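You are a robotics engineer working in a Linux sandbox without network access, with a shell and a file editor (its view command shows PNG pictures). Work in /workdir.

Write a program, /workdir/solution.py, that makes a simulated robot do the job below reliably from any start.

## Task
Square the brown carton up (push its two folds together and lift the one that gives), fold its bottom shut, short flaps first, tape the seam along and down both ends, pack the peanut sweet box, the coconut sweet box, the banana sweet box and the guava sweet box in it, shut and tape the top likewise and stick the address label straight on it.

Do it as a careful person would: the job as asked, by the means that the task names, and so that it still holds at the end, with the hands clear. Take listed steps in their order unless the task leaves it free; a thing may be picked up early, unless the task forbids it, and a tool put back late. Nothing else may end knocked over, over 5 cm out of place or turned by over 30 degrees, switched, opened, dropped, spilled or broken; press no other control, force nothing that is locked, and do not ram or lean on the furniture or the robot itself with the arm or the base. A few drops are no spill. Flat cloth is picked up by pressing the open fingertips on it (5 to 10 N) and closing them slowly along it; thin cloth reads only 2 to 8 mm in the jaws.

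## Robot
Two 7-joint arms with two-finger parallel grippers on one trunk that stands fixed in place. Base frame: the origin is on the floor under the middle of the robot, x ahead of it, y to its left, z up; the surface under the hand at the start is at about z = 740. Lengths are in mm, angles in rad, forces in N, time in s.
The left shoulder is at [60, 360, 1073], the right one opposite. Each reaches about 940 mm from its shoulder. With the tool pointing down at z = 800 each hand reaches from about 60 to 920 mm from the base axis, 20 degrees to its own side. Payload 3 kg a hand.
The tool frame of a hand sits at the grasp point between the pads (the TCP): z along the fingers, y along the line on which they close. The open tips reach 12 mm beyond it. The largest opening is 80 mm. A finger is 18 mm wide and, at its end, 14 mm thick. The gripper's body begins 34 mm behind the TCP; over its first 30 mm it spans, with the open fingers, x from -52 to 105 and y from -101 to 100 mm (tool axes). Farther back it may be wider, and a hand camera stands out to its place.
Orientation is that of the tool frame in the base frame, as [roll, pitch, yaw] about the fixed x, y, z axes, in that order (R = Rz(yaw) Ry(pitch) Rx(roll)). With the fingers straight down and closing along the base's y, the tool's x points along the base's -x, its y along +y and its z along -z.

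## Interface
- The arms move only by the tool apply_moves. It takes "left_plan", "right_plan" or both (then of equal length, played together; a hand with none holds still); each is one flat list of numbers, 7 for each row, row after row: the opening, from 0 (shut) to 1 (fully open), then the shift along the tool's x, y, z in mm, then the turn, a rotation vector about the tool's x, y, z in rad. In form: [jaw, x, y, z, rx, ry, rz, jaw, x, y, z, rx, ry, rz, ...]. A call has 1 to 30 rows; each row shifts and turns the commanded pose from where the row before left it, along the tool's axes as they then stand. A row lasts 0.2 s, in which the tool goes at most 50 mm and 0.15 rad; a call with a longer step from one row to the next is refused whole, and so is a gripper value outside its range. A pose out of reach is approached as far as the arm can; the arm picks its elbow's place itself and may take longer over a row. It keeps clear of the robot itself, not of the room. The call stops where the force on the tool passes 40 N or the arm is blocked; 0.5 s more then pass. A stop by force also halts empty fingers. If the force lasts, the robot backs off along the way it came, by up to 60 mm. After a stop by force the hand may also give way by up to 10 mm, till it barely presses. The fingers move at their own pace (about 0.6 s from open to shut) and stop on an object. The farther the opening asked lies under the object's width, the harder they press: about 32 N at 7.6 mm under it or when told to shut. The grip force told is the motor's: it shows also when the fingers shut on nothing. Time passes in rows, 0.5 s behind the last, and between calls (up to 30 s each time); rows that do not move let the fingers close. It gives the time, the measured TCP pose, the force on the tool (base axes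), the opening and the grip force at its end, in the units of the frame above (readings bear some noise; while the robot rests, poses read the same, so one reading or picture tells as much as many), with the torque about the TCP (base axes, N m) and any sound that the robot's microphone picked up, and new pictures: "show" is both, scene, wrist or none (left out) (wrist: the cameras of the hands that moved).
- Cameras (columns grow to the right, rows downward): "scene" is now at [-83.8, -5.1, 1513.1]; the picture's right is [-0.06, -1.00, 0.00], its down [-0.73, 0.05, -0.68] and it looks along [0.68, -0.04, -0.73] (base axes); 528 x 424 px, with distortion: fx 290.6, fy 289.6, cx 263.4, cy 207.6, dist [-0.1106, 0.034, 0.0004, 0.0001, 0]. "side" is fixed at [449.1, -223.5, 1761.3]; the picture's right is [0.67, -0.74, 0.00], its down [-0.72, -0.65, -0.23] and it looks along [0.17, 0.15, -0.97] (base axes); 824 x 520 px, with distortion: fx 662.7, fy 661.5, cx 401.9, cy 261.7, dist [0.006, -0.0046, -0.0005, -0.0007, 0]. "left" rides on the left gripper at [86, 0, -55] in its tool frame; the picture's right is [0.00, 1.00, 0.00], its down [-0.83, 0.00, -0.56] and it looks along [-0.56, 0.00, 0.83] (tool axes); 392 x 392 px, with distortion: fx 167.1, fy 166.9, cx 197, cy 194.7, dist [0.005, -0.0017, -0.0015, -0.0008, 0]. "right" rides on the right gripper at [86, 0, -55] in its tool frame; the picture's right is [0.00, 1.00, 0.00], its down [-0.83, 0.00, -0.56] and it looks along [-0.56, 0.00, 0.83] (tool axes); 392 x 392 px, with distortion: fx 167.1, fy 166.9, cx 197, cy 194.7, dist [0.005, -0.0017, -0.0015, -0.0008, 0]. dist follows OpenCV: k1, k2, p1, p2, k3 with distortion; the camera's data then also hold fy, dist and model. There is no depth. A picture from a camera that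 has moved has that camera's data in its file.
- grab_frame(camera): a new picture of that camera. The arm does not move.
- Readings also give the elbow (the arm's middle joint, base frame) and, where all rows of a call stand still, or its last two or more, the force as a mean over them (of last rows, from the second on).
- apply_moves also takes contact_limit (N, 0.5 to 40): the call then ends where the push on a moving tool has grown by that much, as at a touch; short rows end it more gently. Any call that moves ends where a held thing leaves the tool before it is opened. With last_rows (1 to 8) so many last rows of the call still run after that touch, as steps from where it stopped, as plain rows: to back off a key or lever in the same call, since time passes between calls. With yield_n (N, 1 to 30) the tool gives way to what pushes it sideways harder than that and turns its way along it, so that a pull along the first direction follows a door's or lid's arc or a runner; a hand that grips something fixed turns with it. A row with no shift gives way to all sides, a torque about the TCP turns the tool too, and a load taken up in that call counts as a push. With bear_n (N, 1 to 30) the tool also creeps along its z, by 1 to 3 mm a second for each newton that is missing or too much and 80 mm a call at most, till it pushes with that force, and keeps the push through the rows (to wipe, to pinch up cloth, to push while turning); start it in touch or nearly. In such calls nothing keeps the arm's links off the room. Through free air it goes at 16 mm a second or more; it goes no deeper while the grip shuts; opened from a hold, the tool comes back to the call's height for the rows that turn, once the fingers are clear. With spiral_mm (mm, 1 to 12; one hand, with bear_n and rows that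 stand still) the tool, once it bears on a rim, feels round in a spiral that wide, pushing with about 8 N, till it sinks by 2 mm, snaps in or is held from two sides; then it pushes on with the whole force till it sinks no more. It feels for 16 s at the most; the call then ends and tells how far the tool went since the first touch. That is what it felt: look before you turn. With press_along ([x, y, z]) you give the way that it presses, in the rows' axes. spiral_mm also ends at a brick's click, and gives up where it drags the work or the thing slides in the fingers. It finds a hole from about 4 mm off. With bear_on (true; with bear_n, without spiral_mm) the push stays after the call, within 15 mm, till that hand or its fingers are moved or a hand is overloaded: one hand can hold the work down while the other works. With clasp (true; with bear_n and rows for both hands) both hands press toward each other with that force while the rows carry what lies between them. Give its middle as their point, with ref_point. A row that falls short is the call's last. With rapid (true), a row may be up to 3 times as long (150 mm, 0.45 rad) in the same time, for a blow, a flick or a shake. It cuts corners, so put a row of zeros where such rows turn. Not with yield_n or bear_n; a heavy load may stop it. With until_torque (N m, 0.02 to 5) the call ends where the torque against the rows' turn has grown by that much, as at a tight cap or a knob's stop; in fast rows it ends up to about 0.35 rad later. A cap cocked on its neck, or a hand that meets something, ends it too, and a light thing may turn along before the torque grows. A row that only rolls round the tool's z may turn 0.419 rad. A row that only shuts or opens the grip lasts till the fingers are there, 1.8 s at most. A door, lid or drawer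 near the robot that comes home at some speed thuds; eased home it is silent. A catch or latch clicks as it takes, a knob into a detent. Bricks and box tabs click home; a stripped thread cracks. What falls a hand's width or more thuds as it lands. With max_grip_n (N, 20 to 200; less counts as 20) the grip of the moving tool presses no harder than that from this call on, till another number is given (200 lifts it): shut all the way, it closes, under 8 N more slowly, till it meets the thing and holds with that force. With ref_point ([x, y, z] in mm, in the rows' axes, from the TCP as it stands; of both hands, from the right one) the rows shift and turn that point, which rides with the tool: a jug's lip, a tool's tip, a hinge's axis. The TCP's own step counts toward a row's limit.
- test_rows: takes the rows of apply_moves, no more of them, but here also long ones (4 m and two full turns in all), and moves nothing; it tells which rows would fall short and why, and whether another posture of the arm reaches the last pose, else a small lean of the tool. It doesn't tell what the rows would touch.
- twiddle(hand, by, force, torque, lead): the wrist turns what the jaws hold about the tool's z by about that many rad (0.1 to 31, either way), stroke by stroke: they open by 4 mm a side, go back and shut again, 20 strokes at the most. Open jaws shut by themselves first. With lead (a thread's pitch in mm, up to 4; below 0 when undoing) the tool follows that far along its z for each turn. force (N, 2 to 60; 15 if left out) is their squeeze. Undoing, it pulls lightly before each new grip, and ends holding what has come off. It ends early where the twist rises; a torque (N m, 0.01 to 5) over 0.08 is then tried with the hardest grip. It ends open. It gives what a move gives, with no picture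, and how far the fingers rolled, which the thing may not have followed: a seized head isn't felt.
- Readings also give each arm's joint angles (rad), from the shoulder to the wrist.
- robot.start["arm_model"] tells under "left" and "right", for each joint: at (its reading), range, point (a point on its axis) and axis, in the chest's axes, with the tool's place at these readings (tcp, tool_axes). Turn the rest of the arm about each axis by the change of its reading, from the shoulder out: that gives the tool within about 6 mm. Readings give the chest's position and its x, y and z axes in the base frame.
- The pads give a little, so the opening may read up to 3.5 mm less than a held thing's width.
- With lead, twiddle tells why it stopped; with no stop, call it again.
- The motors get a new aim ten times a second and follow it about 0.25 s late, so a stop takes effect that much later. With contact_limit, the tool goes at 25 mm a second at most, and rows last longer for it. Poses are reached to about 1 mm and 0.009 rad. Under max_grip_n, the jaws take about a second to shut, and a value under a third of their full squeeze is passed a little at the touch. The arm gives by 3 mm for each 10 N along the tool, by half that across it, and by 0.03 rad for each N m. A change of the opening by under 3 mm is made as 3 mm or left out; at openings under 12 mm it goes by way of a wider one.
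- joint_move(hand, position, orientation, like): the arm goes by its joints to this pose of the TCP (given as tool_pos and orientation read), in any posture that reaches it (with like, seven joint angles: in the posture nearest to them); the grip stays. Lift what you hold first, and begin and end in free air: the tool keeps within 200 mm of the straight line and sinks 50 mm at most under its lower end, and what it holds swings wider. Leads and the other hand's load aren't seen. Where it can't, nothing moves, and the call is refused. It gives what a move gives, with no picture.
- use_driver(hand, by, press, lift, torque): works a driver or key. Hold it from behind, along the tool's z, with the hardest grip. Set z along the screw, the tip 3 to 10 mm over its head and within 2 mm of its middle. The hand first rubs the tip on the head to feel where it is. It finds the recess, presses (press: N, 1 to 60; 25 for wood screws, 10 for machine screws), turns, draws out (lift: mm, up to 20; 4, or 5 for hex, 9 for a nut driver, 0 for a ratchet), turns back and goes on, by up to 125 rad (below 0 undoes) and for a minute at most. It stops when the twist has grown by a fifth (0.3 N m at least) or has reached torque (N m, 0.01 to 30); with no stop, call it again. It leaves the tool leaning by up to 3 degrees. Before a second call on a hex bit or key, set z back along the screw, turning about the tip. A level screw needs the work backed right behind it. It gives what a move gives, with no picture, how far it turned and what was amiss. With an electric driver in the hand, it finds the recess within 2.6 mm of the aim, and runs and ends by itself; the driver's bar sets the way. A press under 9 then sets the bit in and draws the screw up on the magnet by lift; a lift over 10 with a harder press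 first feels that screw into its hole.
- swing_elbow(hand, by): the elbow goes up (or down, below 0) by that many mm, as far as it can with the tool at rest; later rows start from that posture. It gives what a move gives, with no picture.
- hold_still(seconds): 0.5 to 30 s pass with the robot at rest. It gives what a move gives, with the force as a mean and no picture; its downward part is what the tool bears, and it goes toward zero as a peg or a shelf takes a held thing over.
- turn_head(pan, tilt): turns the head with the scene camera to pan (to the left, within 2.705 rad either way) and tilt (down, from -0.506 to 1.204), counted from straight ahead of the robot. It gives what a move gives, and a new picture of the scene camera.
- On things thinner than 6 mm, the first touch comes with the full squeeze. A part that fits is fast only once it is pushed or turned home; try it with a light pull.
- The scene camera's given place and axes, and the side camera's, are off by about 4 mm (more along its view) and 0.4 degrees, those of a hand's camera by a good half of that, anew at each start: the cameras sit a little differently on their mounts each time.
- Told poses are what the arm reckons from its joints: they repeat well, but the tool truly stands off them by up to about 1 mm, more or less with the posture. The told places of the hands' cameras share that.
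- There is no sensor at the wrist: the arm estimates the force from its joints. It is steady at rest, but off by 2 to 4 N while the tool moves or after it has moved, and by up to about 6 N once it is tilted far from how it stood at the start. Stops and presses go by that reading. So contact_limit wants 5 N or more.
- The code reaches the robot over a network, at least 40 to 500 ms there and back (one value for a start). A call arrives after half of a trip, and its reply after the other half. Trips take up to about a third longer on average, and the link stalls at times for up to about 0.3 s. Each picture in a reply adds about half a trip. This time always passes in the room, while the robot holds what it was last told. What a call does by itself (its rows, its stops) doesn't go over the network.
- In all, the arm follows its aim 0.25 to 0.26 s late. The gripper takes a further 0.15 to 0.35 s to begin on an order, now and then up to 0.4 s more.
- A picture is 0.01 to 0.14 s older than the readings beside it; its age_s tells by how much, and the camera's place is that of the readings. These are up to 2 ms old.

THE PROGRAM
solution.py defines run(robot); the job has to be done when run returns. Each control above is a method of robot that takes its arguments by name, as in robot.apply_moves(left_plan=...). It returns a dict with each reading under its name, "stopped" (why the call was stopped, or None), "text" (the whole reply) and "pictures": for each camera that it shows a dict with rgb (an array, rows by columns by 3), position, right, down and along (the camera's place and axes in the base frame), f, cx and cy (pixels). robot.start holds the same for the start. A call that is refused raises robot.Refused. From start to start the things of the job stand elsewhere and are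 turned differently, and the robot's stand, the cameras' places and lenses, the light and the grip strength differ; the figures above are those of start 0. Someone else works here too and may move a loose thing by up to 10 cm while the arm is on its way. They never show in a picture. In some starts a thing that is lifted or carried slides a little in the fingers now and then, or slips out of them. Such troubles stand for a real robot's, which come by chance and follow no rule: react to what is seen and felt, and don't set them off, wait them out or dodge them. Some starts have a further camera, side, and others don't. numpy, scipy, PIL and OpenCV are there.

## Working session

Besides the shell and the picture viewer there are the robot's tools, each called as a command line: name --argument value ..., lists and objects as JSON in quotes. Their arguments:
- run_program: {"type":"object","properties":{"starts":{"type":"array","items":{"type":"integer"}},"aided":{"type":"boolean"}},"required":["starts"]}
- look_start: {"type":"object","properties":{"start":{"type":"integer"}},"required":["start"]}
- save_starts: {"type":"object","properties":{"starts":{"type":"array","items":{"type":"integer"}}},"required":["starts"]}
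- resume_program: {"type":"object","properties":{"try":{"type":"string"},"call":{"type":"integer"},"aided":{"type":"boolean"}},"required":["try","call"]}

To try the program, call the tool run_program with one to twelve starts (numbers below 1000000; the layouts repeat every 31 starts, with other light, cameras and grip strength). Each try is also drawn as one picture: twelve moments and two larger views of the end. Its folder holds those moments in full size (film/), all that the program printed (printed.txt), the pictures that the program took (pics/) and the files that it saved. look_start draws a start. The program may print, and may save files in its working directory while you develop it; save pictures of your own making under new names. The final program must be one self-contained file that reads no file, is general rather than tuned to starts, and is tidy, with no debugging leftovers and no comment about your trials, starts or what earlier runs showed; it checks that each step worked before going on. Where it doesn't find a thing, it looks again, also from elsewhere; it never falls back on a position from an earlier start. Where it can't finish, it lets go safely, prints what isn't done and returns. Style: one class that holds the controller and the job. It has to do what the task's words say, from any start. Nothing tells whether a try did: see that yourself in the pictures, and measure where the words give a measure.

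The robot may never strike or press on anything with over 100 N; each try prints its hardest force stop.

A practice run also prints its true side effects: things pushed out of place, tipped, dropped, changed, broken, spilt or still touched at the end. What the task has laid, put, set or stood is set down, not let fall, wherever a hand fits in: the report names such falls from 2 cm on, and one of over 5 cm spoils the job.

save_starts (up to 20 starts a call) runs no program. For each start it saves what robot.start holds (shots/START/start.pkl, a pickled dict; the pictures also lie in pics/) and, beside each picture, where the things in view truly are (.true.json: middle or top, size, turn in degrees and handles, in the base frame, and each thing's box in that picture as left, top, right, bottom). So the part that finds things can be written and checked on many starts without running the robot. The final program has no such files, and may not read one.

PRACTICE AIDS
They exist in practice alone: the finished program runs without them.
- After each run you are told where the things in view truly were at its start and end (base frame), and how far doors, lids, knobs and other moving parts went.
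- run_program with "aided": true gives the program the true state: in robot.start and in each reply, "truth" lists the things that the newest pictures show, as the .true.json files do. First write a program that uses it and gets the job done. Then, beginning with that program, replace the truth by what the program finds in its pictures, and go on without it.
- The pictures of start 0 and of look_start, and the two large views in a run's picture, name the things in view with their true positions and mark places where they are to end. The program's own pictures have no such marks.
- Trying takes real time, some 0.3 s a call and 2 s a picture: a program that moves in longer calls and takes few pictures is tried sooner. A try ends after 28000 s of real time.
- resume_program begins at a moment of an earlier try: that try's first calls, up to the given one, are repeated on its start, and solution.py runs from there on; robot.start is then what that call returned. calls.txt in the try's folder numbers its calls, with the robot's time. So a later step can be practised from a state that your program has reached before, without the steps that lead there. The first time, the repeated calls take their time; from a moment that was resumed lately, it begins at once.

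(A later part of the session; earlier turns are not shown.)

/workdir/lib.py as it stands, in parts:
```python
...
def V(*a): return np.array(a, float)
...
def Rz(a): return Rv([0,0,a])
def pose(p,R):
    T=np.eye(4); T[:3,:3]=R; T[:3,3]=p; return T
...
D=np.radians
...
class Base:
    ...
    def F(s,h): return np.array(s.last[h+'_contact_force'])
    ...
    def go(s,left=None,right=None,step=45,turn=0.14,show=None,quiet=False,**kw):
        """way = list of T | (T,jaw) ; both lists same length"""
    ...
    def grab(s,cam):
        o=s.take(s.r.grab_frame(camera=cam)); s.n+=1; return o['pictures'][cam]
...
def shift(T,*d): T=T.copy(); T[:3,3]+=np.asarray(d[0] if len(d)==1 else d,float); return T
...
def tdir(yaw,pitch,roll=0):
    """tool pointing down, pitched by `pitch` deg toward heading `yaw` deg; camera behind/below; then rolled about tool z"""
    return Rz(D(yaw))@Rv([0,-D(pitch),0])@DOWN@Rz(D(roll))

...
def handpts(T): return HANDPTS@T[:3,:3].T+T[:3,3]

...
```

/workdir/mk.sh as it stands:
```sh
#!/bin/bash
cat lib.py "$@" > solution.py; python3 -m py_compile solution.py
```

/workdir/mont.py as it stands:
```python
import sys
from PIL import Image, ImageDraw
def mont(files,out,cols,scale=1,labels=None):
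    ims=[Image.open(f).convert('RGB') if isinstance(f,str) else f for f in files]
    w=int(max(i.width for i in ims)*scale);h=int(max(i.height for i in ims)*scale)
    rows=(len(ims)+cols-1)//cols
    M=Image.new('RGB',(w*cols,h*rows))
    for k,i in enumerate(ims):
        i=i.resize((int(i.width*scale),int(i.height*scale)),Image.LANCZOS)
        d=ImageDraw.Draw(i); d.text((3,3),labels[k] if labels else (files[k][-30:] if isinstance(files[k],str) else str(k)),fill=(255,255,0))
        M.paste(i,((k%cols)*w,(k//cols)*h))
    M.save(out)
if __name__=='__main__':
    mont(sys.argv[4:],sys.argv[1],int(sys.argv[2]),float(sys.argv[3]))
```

resume_program --try "013_start22" --call 18

```text
start 22: the program ran to its end; ended at 66 s after 17 calls; force stops 0; side effects: parcel gun is still touched; picture: runs/014_start22/film.png
truly, at the start (base frame, mm): brown carton middle [556.0, -105.0, 742.0], turned -90.0 degrees; peanut sweet box middle [448.0, 73.0, 759.0], turned -55.0 degrees; brown carton inside top [512.0, -105.0, 818.0], turned -90.0 degrees; coconut sweet box middle [478.0, 246.0, 757.0], turned -126.0 degrees; banana sweet box middle [556.0, 143.0, 755.0], turned -169.0 degrees; guava sweet box middle [770.0, 1.0, 758.0], turned 15.0 degrees; address label middle [713.0, 110.0, 815.0], turned -90.0 degrees; brown carton back top flap middle [644.0, -256.0, 751.0], turned to 0.0 degrees (shut 90.0, open 0.0); brown carton back wall middle [555.0, -255.0, 751.0], turned to 178.0 degrees (shut 90.0, open 0.0); label feeder middle [746.0, 110.0, 777.0], turned -90.0 degrees; brown carton back bottom flap middle [466.0, -255.0, 751.0], turned to 0.0 degrees (shut 90.0, open 0.0); brown carton front top flap middle [645.0, -106.0,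 742.0], turned to 0.0 degrees (shut 90.0, open 0.0); brown carton left top flap middle [641.0, -76.0, 748.0], turned to 0.0 degrees (shut 90.0, open 0.0); brown carton left wall middle [556.0, -75.0, 748.0], turned to 2.0 degrees (shut 90.0, open 0.0); brown carton front bottom flap middle [467.0, -105.0, 742.0], turned to 0.0 degrees (shut 90.0, open 0.0); red tape gun middle [614.0, -566.0, 769.0], turned 10.0 degrees
truly, at the end (base frame, mm): peanut sweet box middle [448.0, 73.0, 759.0], turned -55.0 degrees; brown carton inside top [511.0, -105.0, 818.0], turned -90.0 degrees; coconut sweet box middle [478.0, 246.0, 757.0], turned -126.0 degrees; banana sweet box middle [556.0, 143.0, 755.0], turned -169.0 degrees; guava sweet box middle [770.0, 1.0, 758.0], turned 15.0 degrees; address label middle [713.0, 110.0, 815.0], turned -90.0 degrees; red tape gun middle [556.0, -300.0, 992.0], turned -169.0 degrees; brown carton left wall middle [556.0, -75.0, 748.0], turned to 2.0 degrees (shut 90.0, open 0.0); brown carton left top flap middle [641.0, -76.0, 748.0], turned to 0.0 degrees (shut 90.0, open 0.0); brown carton front top flap middle [645.0, -106.0, 742.0], turned to 0.0 degrees (shut 90.0, open 0.0); brown carton left bottom flap middle [471.0, -75.0, 748.0], turned to 0.0 degrees (shut 90.0, open 0.0); brown carton front bottom flap middle [467.0, -105.0, 742.0], turned to 0.0 degrees (shut 90.0, open 0.0); brown carton back wall middle [555.0, -255.0, 751.0], turned to 178.0 degrees (shut 90.0, open 0.0); brown carton back top flap middle [644.0, -256.0, 751.0], turned to 0.5 degrees (shut 90.0, open 0.0); brown carton back bottom flap middle [466.0, -255.0, 751.0], turned to 0.0 degrees (shut 90.0, open 0.0); label feeder middle [746.0, 110.0, 777.0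], turned -90.0 degrees
truly, parts that move: brown carton back top flap turns from 90 (shut) to 0 (open) degrees: 0 at the start, 0 to 0.5 on the way, 0.5 at the end; brown carton back wall turns from 90 (shut) to 0 (open) degrees: 178 at the start, 178 to 178 on the way, 178 at the end; brown carton back bottom flap turns from 90 (shut) to 0 (open) degrees: 0 at the start, 0 to 0 on the way, 0 at the end; brown carton front top flap turns from 90 (shut) to 0 (open) degrees: 0 at the start, 0 to 0 on the way, 0 at the end; brown carton left top flap turns from 90 (shut) to 0 (open) degrees: 0 at the start, 0 to 0 on the way, 0 at the end; brown carton left wall turns from 90 (shut) to 0 (open) degrees: 2 at the start, 2 to 2 on the way, 2 at the end; brown carton front bottom flap turns from 90 (shut) to 0 (open) degrees: 0 at the start, 0 to 0 on the way, 0 at the end; brown carton left bottom flap turns from 90 (shut) to 0 (open) degrees: 0 at the start, 0 to 0 on the way, 0 at the end
NO CHECKPOINT
reverse [-2.  -0.4  8.9] [ 658. -199.  944.] []
hard [ 1.3 -0.2 15.4] [ 540. -199.  945.] []
-33 [ 0.3  0.6 -0.5] [ 433. -200.  934.] []
33 [-0.5 -0.9  3.3] [ 632. -200.  894.] []
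up [-0.7  0.7 -5.1] [ 539. -300. 1032.] []
```

```bash
cd /workdir; d=$(ls -d runs/* | tail -1); echo $d; python3 mont.py v/a.png 3 1.2 $(ls $d/pics/*_left.png | grep -v 000_|sort|tail -5)
```

```text
runs/014_start22
```

View /workdir/v/a.png

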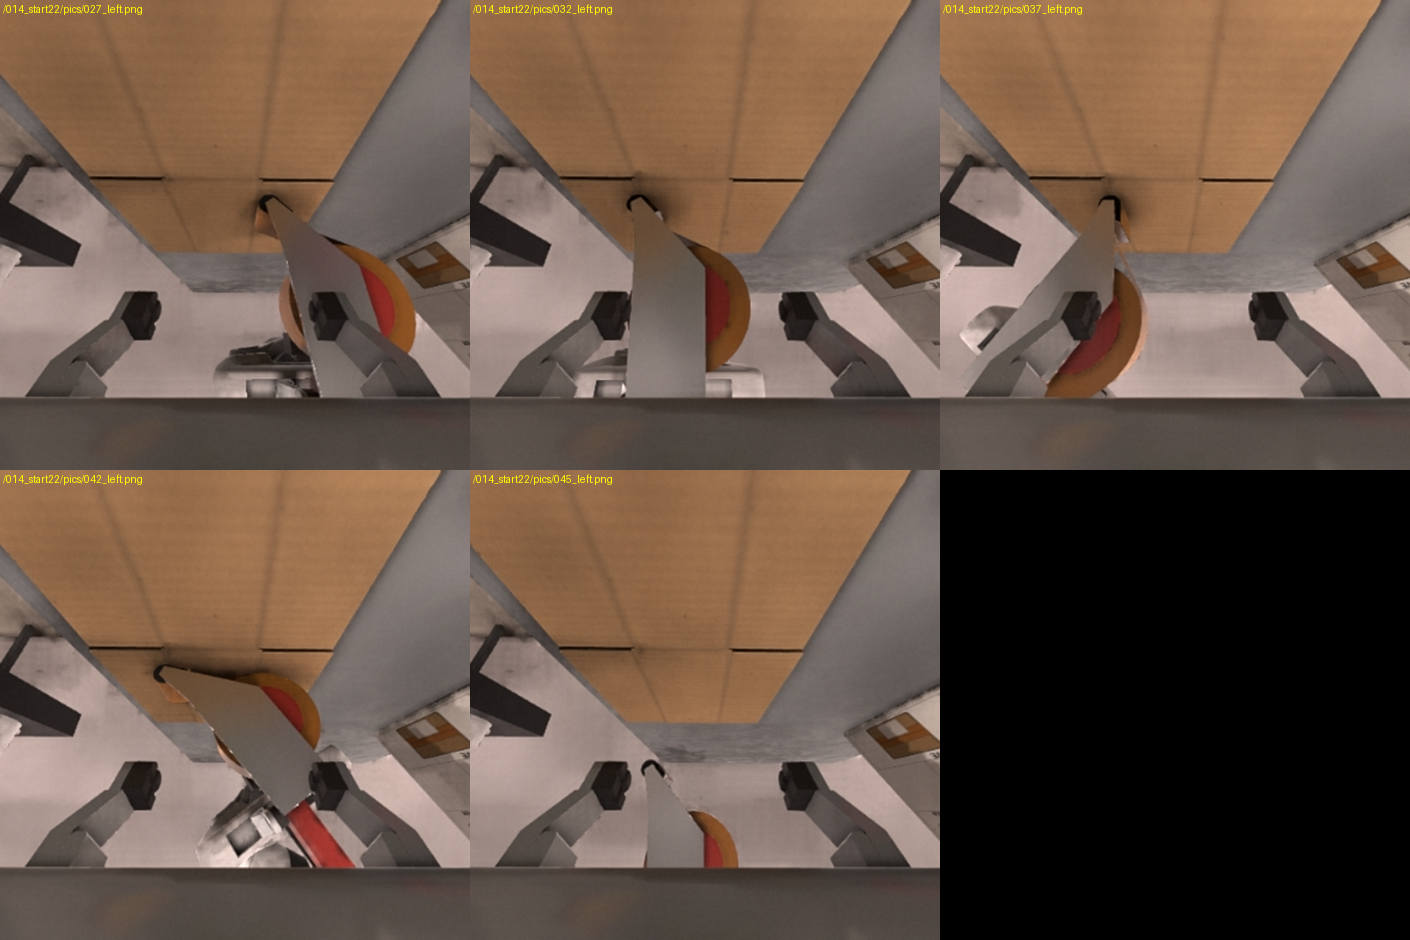

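```bash
cd /workdir; ls runs/013_start22
cat >> lib.py <<'E'

def fit_truth(s,cams=('side',),tag=''):
    """box frame K: centre of tube, x = left->right wall, z = bottom->top ; theta"""
    s.truth={}
    for c in cams: s.grab(c)
    t={n[13:]:v for n,v in s.truth.items() if n.startswith('brown carton')}
    w=[v['now'] if 'back' not in n else 180-v['now'] for n,v in t.items() if n.endswith('wall')]
    th=D(np.mean(w)) if w else D(90); e=V(np.cos(th),0,np.sin(th)); n=V(-np.sin(th),0,np.cos(th))
    mid={'front':V(0,0,-1.75),'back':150*e+V(0,0,1.75),'left':V(-105,0,0)+75*e+1.75*n,'right':V(105,0,0)+75*e-1.75*n}
    A=[];B=[]
    for k,v in t.items():
        p=k.split()
        if k=='': A.append(mid['front']);B.append(v['centre'])
        elif p[-1]=='wall': A.append(mid[p[0]]);B.append(v['centre'])
        elif p[-1]=='flap': A.append(mid[p[0]]+V(0,(51 if p[0] in('front','back') else 47)*(1 if p[1]=='top' else -1),0));B.append(v['pivot'])
    A=np.array(A)-75*e;B=np.array(B,float)
    R=Rot.align_vectors(B-B.mean(0),A-A.mean(0))[0].as_matrix(); c=B.mean(0)-R@A.mean(0)
    K=pose(c,np.c_[R[:,0],-R[:,2],R[:,1]])
    sh=lambda n:''.join(w[0] if w not in('back','bottom') else {'back':'k','bottom':'B'}[w] for w in n.split()[:2])
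    print(f" == {tag} c={np.round(c)} x={np.round(K[:3,0],2)} z={np.round(K[:3,2],2)} th={np.degrees(th):.1f}",' '.join(f"{sh(n)}={v['now']:.0f}" for n,v in sorted(t.items()) if n.endswith('flap')),'Fl',s.F('left'),'Fr',s.F('right'))
    return K,np.degrees(th)
E
cat > exp/e10.py <<'E'

def run(robot):
    s=Base(robot)
    C=pose([556,-105,740],Rz(D(-90)))
    P=lambda *a:(C@V(*a,1))[:3]
    def tip(x,z,hd,pitch):
        R=tdir(-90+hd,pitch); return pose(P(x,0,z+max(0,18*np.sin(D(pitch))))-R@V(-9,0,12),R)
    L=lambda x,p=0,z=1:tip(x,z,0,p)
    Rr=lambda x,p=0,z=1:tip(x,z,180,p)
    q=dict(quiet=True)
    # drag test
    s.go(left=[(shift(L(-120),0,0,120),.75)],right=[(shift(Rr(70),0,0,120),1),Rr(70,0,20)],**q)
    s.go(right=Rr(70,0,6),step=4)
    s.go(right=Rr(110,0,6),step=8); s.go(right=Rr(130,0,6),step=8)
    s.go(right=Rr(130,0,40),**q)
    K,th=fit_truth(s); C=pose(K[:3,3]*V(1,1,0)+V(0,0,740)-75*K[:3,0],Rz(np.arctan2(K[1,0],K[0,0])))
    s.go(left=[L(-115,0,30),L(-115)],right=[(Rr(265,0,40),.75),Rr(265)],step=20,**q)
    s.go(left=L(-90,0,.5),right=Rr(240),step=3,**q)
    def arc(th,b=0):
        th=D(th); return Rr(105+150*np.cos(th)+3.5*np.sin(th)-b,0,max(1,150*np.sin(th)-6))
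    def left(th):
        # block clearance
        T=L(-105,20); pts=(handpts(T)-C[:3,3])@C[:3,:3]; pts=pts[pts[:,2]<150]; a=D(th)
        pen=((pts[:,0]+105)*np.sin(a)-(pts[:,2]-3.5)*np.cos(a)+3.5).max()/np.sin(a)
        return L(-105-max(0,pen)+1,20)
    s.go(right=[arc(5,15),arc(10,12)],step=2,**q)
    s.go(left=[L(-97),L(-101,8),L(-103,20)],right=[arc(15,8),arc(20,4),arc(25,3)],step=4,**q)
    ths=np.arange(30,111,5)
    s.go(left=[left(t) if t>55 else L(-103,20) for t in ths],right=[arc(t,3) for t in ths],step=14,**q); fit_truth(s,tag='110')
    ths=np.arange(105,59,-5)
    s.go(right=[arc(t,0) for t in ths],step=14,**q)
    s.go(right=shift(s.cmd['right'],0,-15,40),left=shift(s.cmd['left'],0,30,60),**q)
    K,th=fit_truth(s,tag='rest'); C=pose(K[:3,3]*V(1,1,0)+V(0,0,740)-75*np.cos(D(th))*K[:3,0],Rz(np.arctan2(K[1,0],K[0,0])))
    def top(t,dz): return pose(P(70+150*np.cos(D(t)),0,7+150*np.sin(D(t))+12+dz),tdir(90,0))
    s.go(right=top(th,15),**q); s.go(right=top(th,-5),step=4)
    s.go(right=[top(t,-5) for t in np.arange(th,101,4)],step=11); fit_truth(s,tag='100')
    s.go(right=[top(t,-4) for t in np.arange(100,126,5)],step=11); fit_truth(s,tag='125')
    s.go(right=[top(t,-3) for t in np.arange(125,89,-5)],step=14); s.go(right=top(90,30),**q); fit_truth(s,tag='rest')
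E
./mk.sh exp/e10.py
```

```text
calls.txt
ck.pkl
film
film.png
pics
printed.txt
solution.py
```

run_program --starts '[22]' --aided true

```text
start 22: the program ran to its end; ended at 40 s after 24 calls; force stops 0; side effects: none; picture: runs/015_start22/film.png
truly, at the start (base frame, mm): brown carton middle [556.0, -105.0, 742.0], turned -90.0 degrees; peanut sweet box middle [448.0, 73.0, 759.0], turned -55.0 degrees; brown carton inside top [512.0, -105.0, 818.0], turned -90.0 degrees; coconut sweet box middle [478.0, 246.0, 757.0], turned -126.0 degrees; banana sweet box middle [556.0, 143.0, 755.0], turned -169.0 degrees; guava sweet box middle [770.0, 1.0, 758.0], turned 15.0 degrees; address label middle [713.0, 110.0, 815.0], turned -90.0 degrees; brown carton back top flap middle [644.0, -256.0, 751.0], turned to 0.0 degrees (shut 90.0, open 0.0); brown carton back wall middle [555.0, -255.0, 751.0], turned to 178.0 degrees (shut 90.0, open 0.0); label feeder middle [746.0, 110.0, 777.0], turned -90.0 degrees; brown carton back bottom flap middle [466.0, -255.0, 751.0], turned to 0.0 degrees (shut 90.0, open 0.0); brown carton front top flap middle [645.0, -106.0, 742.0], turned to 0.0 degrees (shut 90.0, open 0.0); brown carton left top flap middle [641.0, -76.0, 748.0], turned to 0.0 degrees (shut 90.0, open 0.0); brown carton left wall middle [556.0, -75.0, 748.0], turned to 2.0 degrees (shut 90.0, open 0.0); brown carton front bottom flap middle [467.0, -105.0, 742.0], turned to 0.0 degrees (shut 90.0, open 0.0); red tape gun middle [614.0, -566.0, 769.0], turned 10.0 degrees
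truly, at the end (base frame, mm): brown carton middle [555.0, -114.0, 742.0], turned -90.0 degrees; peanut sweet box middle [448.0, 73.0, 759.0], turned -55.0 degrees; brown carton inside top [510.0, -115.0, 818.0], turned -90.0 degrees; coconut sweet box middle [478.0, 246.0, 757.0], turned -126.0 degrees; banana sweet box middle [556.0, 145.0, 755.0], turned -169.0 degrees; guava sweet box middle [770.0, 1.0, 758.0], turned 15.0 degrees; address label middle [713.0, 110.0, 815.0], turned -90.0 degrees; brown carton back wall middle [555.0, -216.0, 856.0], turned to 132.6 degrees (shut 90.0, open 0.0); brown carton left wall middle [555.0, -59.0, 800.0], turned to 47.4 degrees (shut 90.0, open 0.0); brown carton back top flap middle [644.0, -216.0, 856.0], turned to 0.1 degrees (shut 90.0, open 0.0); brown carton back bottom flap middle [467.0, -216.0, 856.0], turned to 0.1 degrees (shut 90.0, open 0.0); brown carton left top flap middle [640.0, -59.0, 800.0], turned to -0.0 degrees (shut 90.0, open 0.0); brown carton left bottom flap middle [470.0, -59.0, 800.0], turned to 0.0 degrees (shut 90.0, open 0.0); brown carton right bottom flap middle [471.0, -272.0, 797.0], turned to 0.0 degrees (shut 90.0, open 0.0); brown carton front top flap middle [644.0, -114.0, 742.0], turned to 0.0 degrees (shut 90.0, open 0.0); brown carton front bottom flap middle [466.0, -115.0, 742.0], turned to 0.2 degrees (shut 90.0, open 0.0)
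truly, parts that move: brown carton back top flap turns from 90 (shut) to 0 (open) degrees: 0 at the start, 0 to 0.1 on the way, 0.1 at the end; brown carton back wall turns from 90 (shut) to 0 (open) degrees: 178 at the start, 66.2 to 178 on the way, 132.6 at the end; brown carton back bottom flap turns from 90 (shut) to 0 (open) degrees: 0 at the start, 0 to 0.1 on the way, 0.1 at the end; brown carton front top flap turns from 90 (shut) to 0 (open) degrees: 0 at the start, 0 to 0 on the way, 0 at the end; brown carton left top flap turns from 90 (shut) to 0 (open) degrees: 0 at the start, 0 to 0 on the way, -0 at the end; brown carton left wall turns from 90 (shut) to 0 (open) degrees: 2 at the start, 2 to 113.8 on the way, 47.4 at the end; brown carton front bottom flap turns from 90 (shut) to 0 (open) degrees: 0 at the start, 0 to 0.2 on the way, 0.2 at the end; brown carton left bottom flap turns from 90 (shut) to 0 (open) degrees: 0 at the start, 0 to 0 on the way, 0 at the end
  #2 t=5 r p=[ 555.8 -183.9  764.6] err=[-0.2  0.1  6.6] rot=0.3 F=[-6.  -2.1 17. ] gap=80.0 g=0.1 q=[ 0.16  0.54  0.15  2.26 -0.23  0.36 -1.06]
  #3 t=7 r p=[ 557.9 -220.8  764.6] err=[1.9 3.2 6.6] rot=0.2 F=[-0.5  5.5 12.4] gap=80.0 g=0.0 q=[ 0.08  0.52  0.16  2.3  -0.23  0.34 -1.13]
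  #4 t=8 r p=[ 557.3 -240.6  764.5] err=[1.3 3.4 6.5] rot=0.2 F=[ 0.3  5.7 14.5] gap=80.0 g=0.1 q=[ 0.04  0.51  0.16  2.31 -0.23  0.33 -1.17]
 ==  c=[ 557. -236.  746.] x=[-0. -1.  0.] z=[ 1. -0.  0.] th=2.0 kB=0 kt=0 fB=0 ft=0 lB=0 lt=0 Fl [-0.8  1.6 -0.3] Fr [ 1.  -0.2 -0.9]
 == 110 c=[ 556. -132.  816.] x=[-0.   -1.   -0.03] z=[ 1. -0. -0.] th=113.8 kB=0 kt=0 ft=-0 lB=0 lt=-0 rB=0 rt=0 Fl [1.1 1.6 0.3] Fr [ 0.3 -4.4  1.6]
 == rest c=[ 556. -168.  802.] x=[-0. -1.  0.] z=[ 1. -0. -0.] th=51.0 kB=0 kt=0 fB=0 ft=-0 lB=0 lt=-0 rB=0 Fl [ 2.1 -1.9 -1. ] Fr [0.  0.2 0.5]
  #17 t=31 r p=[ 555.2 -284.7  869.9] err=[-0.6  0.7 -0.6] rot=0.2 F=[-0.2 -0.3 -0.7] gap=60.1 g=0.1 q=[-0.14  0.22  0.28  2.4  -0.12  0.54 -1.33]
  #18 t=34 r p=[ 555.7 -166.9  902. ] err=[-0.1  0.6 -0.1] rot=0.2 F=[-0.3  0.8 -0.5] gap=60.1 g=0.1 q=[ 0.    0.22  0.36  2.28 -0.13  0.66 -1.1 ]
 == 100 c=[ 555. -165.  799.] x=[ 0. -1. -0.] z=[1. 0. 0.] th=47.4 kB=0 kt=0 fB=0 ft=0 lB=0 lt=-0 rB=0 Fl [ 1.6 -2.1 -0.7] Fr [-0.3  0.8 -0.5]
  #20 t=37 r p=[ 555.6 -104.7  877.4] err=[-0.2  0.2 -0.4] rot=0.2 F=[ 0.2  0.1 -1.1] gap=60.1 g=0.1 q=[ 0.11  0.34  0.37  2.19 -0.21  0.64 -0.95]
 == 125 c=[ 555. -165.  799.] x=[ 0. -1.  0.] z=[ 1.  0. -0.] th=47.4 kB=0 kt=0 fB=0 ft=0 lB=0 lt=-0 Fl [ 1.7 -1.8 -0.5] Fr [ 0.2  0.1 -1.1]
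  #22 t=39 r p=[ 555.4 -190.5  906. ] err=[-0.4  0.5  0.1] rot=0.2 F=[-0.4  0.7 -1. ] gap=60.1 g=0.0 q=[-0.03  0.19  0.36  2.31 -0.11  0.65 -1.16]
 == rest c=[ 555. -165.  799.] x=[ 0. -1. -0.] z=[1. 0. 0.] th=47.4 kB=0 kt=0 fB=0 ft=0 lB=0 lt=-0 rB=0 Fl [ 1.4 -1.8 -0.8] Fr [0.7 0.7 0.1]
```

```bash
cd /workdir; ls; wc -l lib.py exp/*.py
```

```text
__pycache__
dry.py
exp
lib.py
mk.sh
mont.py
pics
runs
shots
solution.py
start0
v
  219 lib.py
   14 exp/e1.py
   38 exp/e10.py
   21 exp/e2.py
   20 exp/e3.py
   25 exp/e4.py
   26 exp/e5.py
   24 exp/e6.py
   11 exp/e7.py
   21 exp/e8.py
   15 exp/e9.py
  434 total
```

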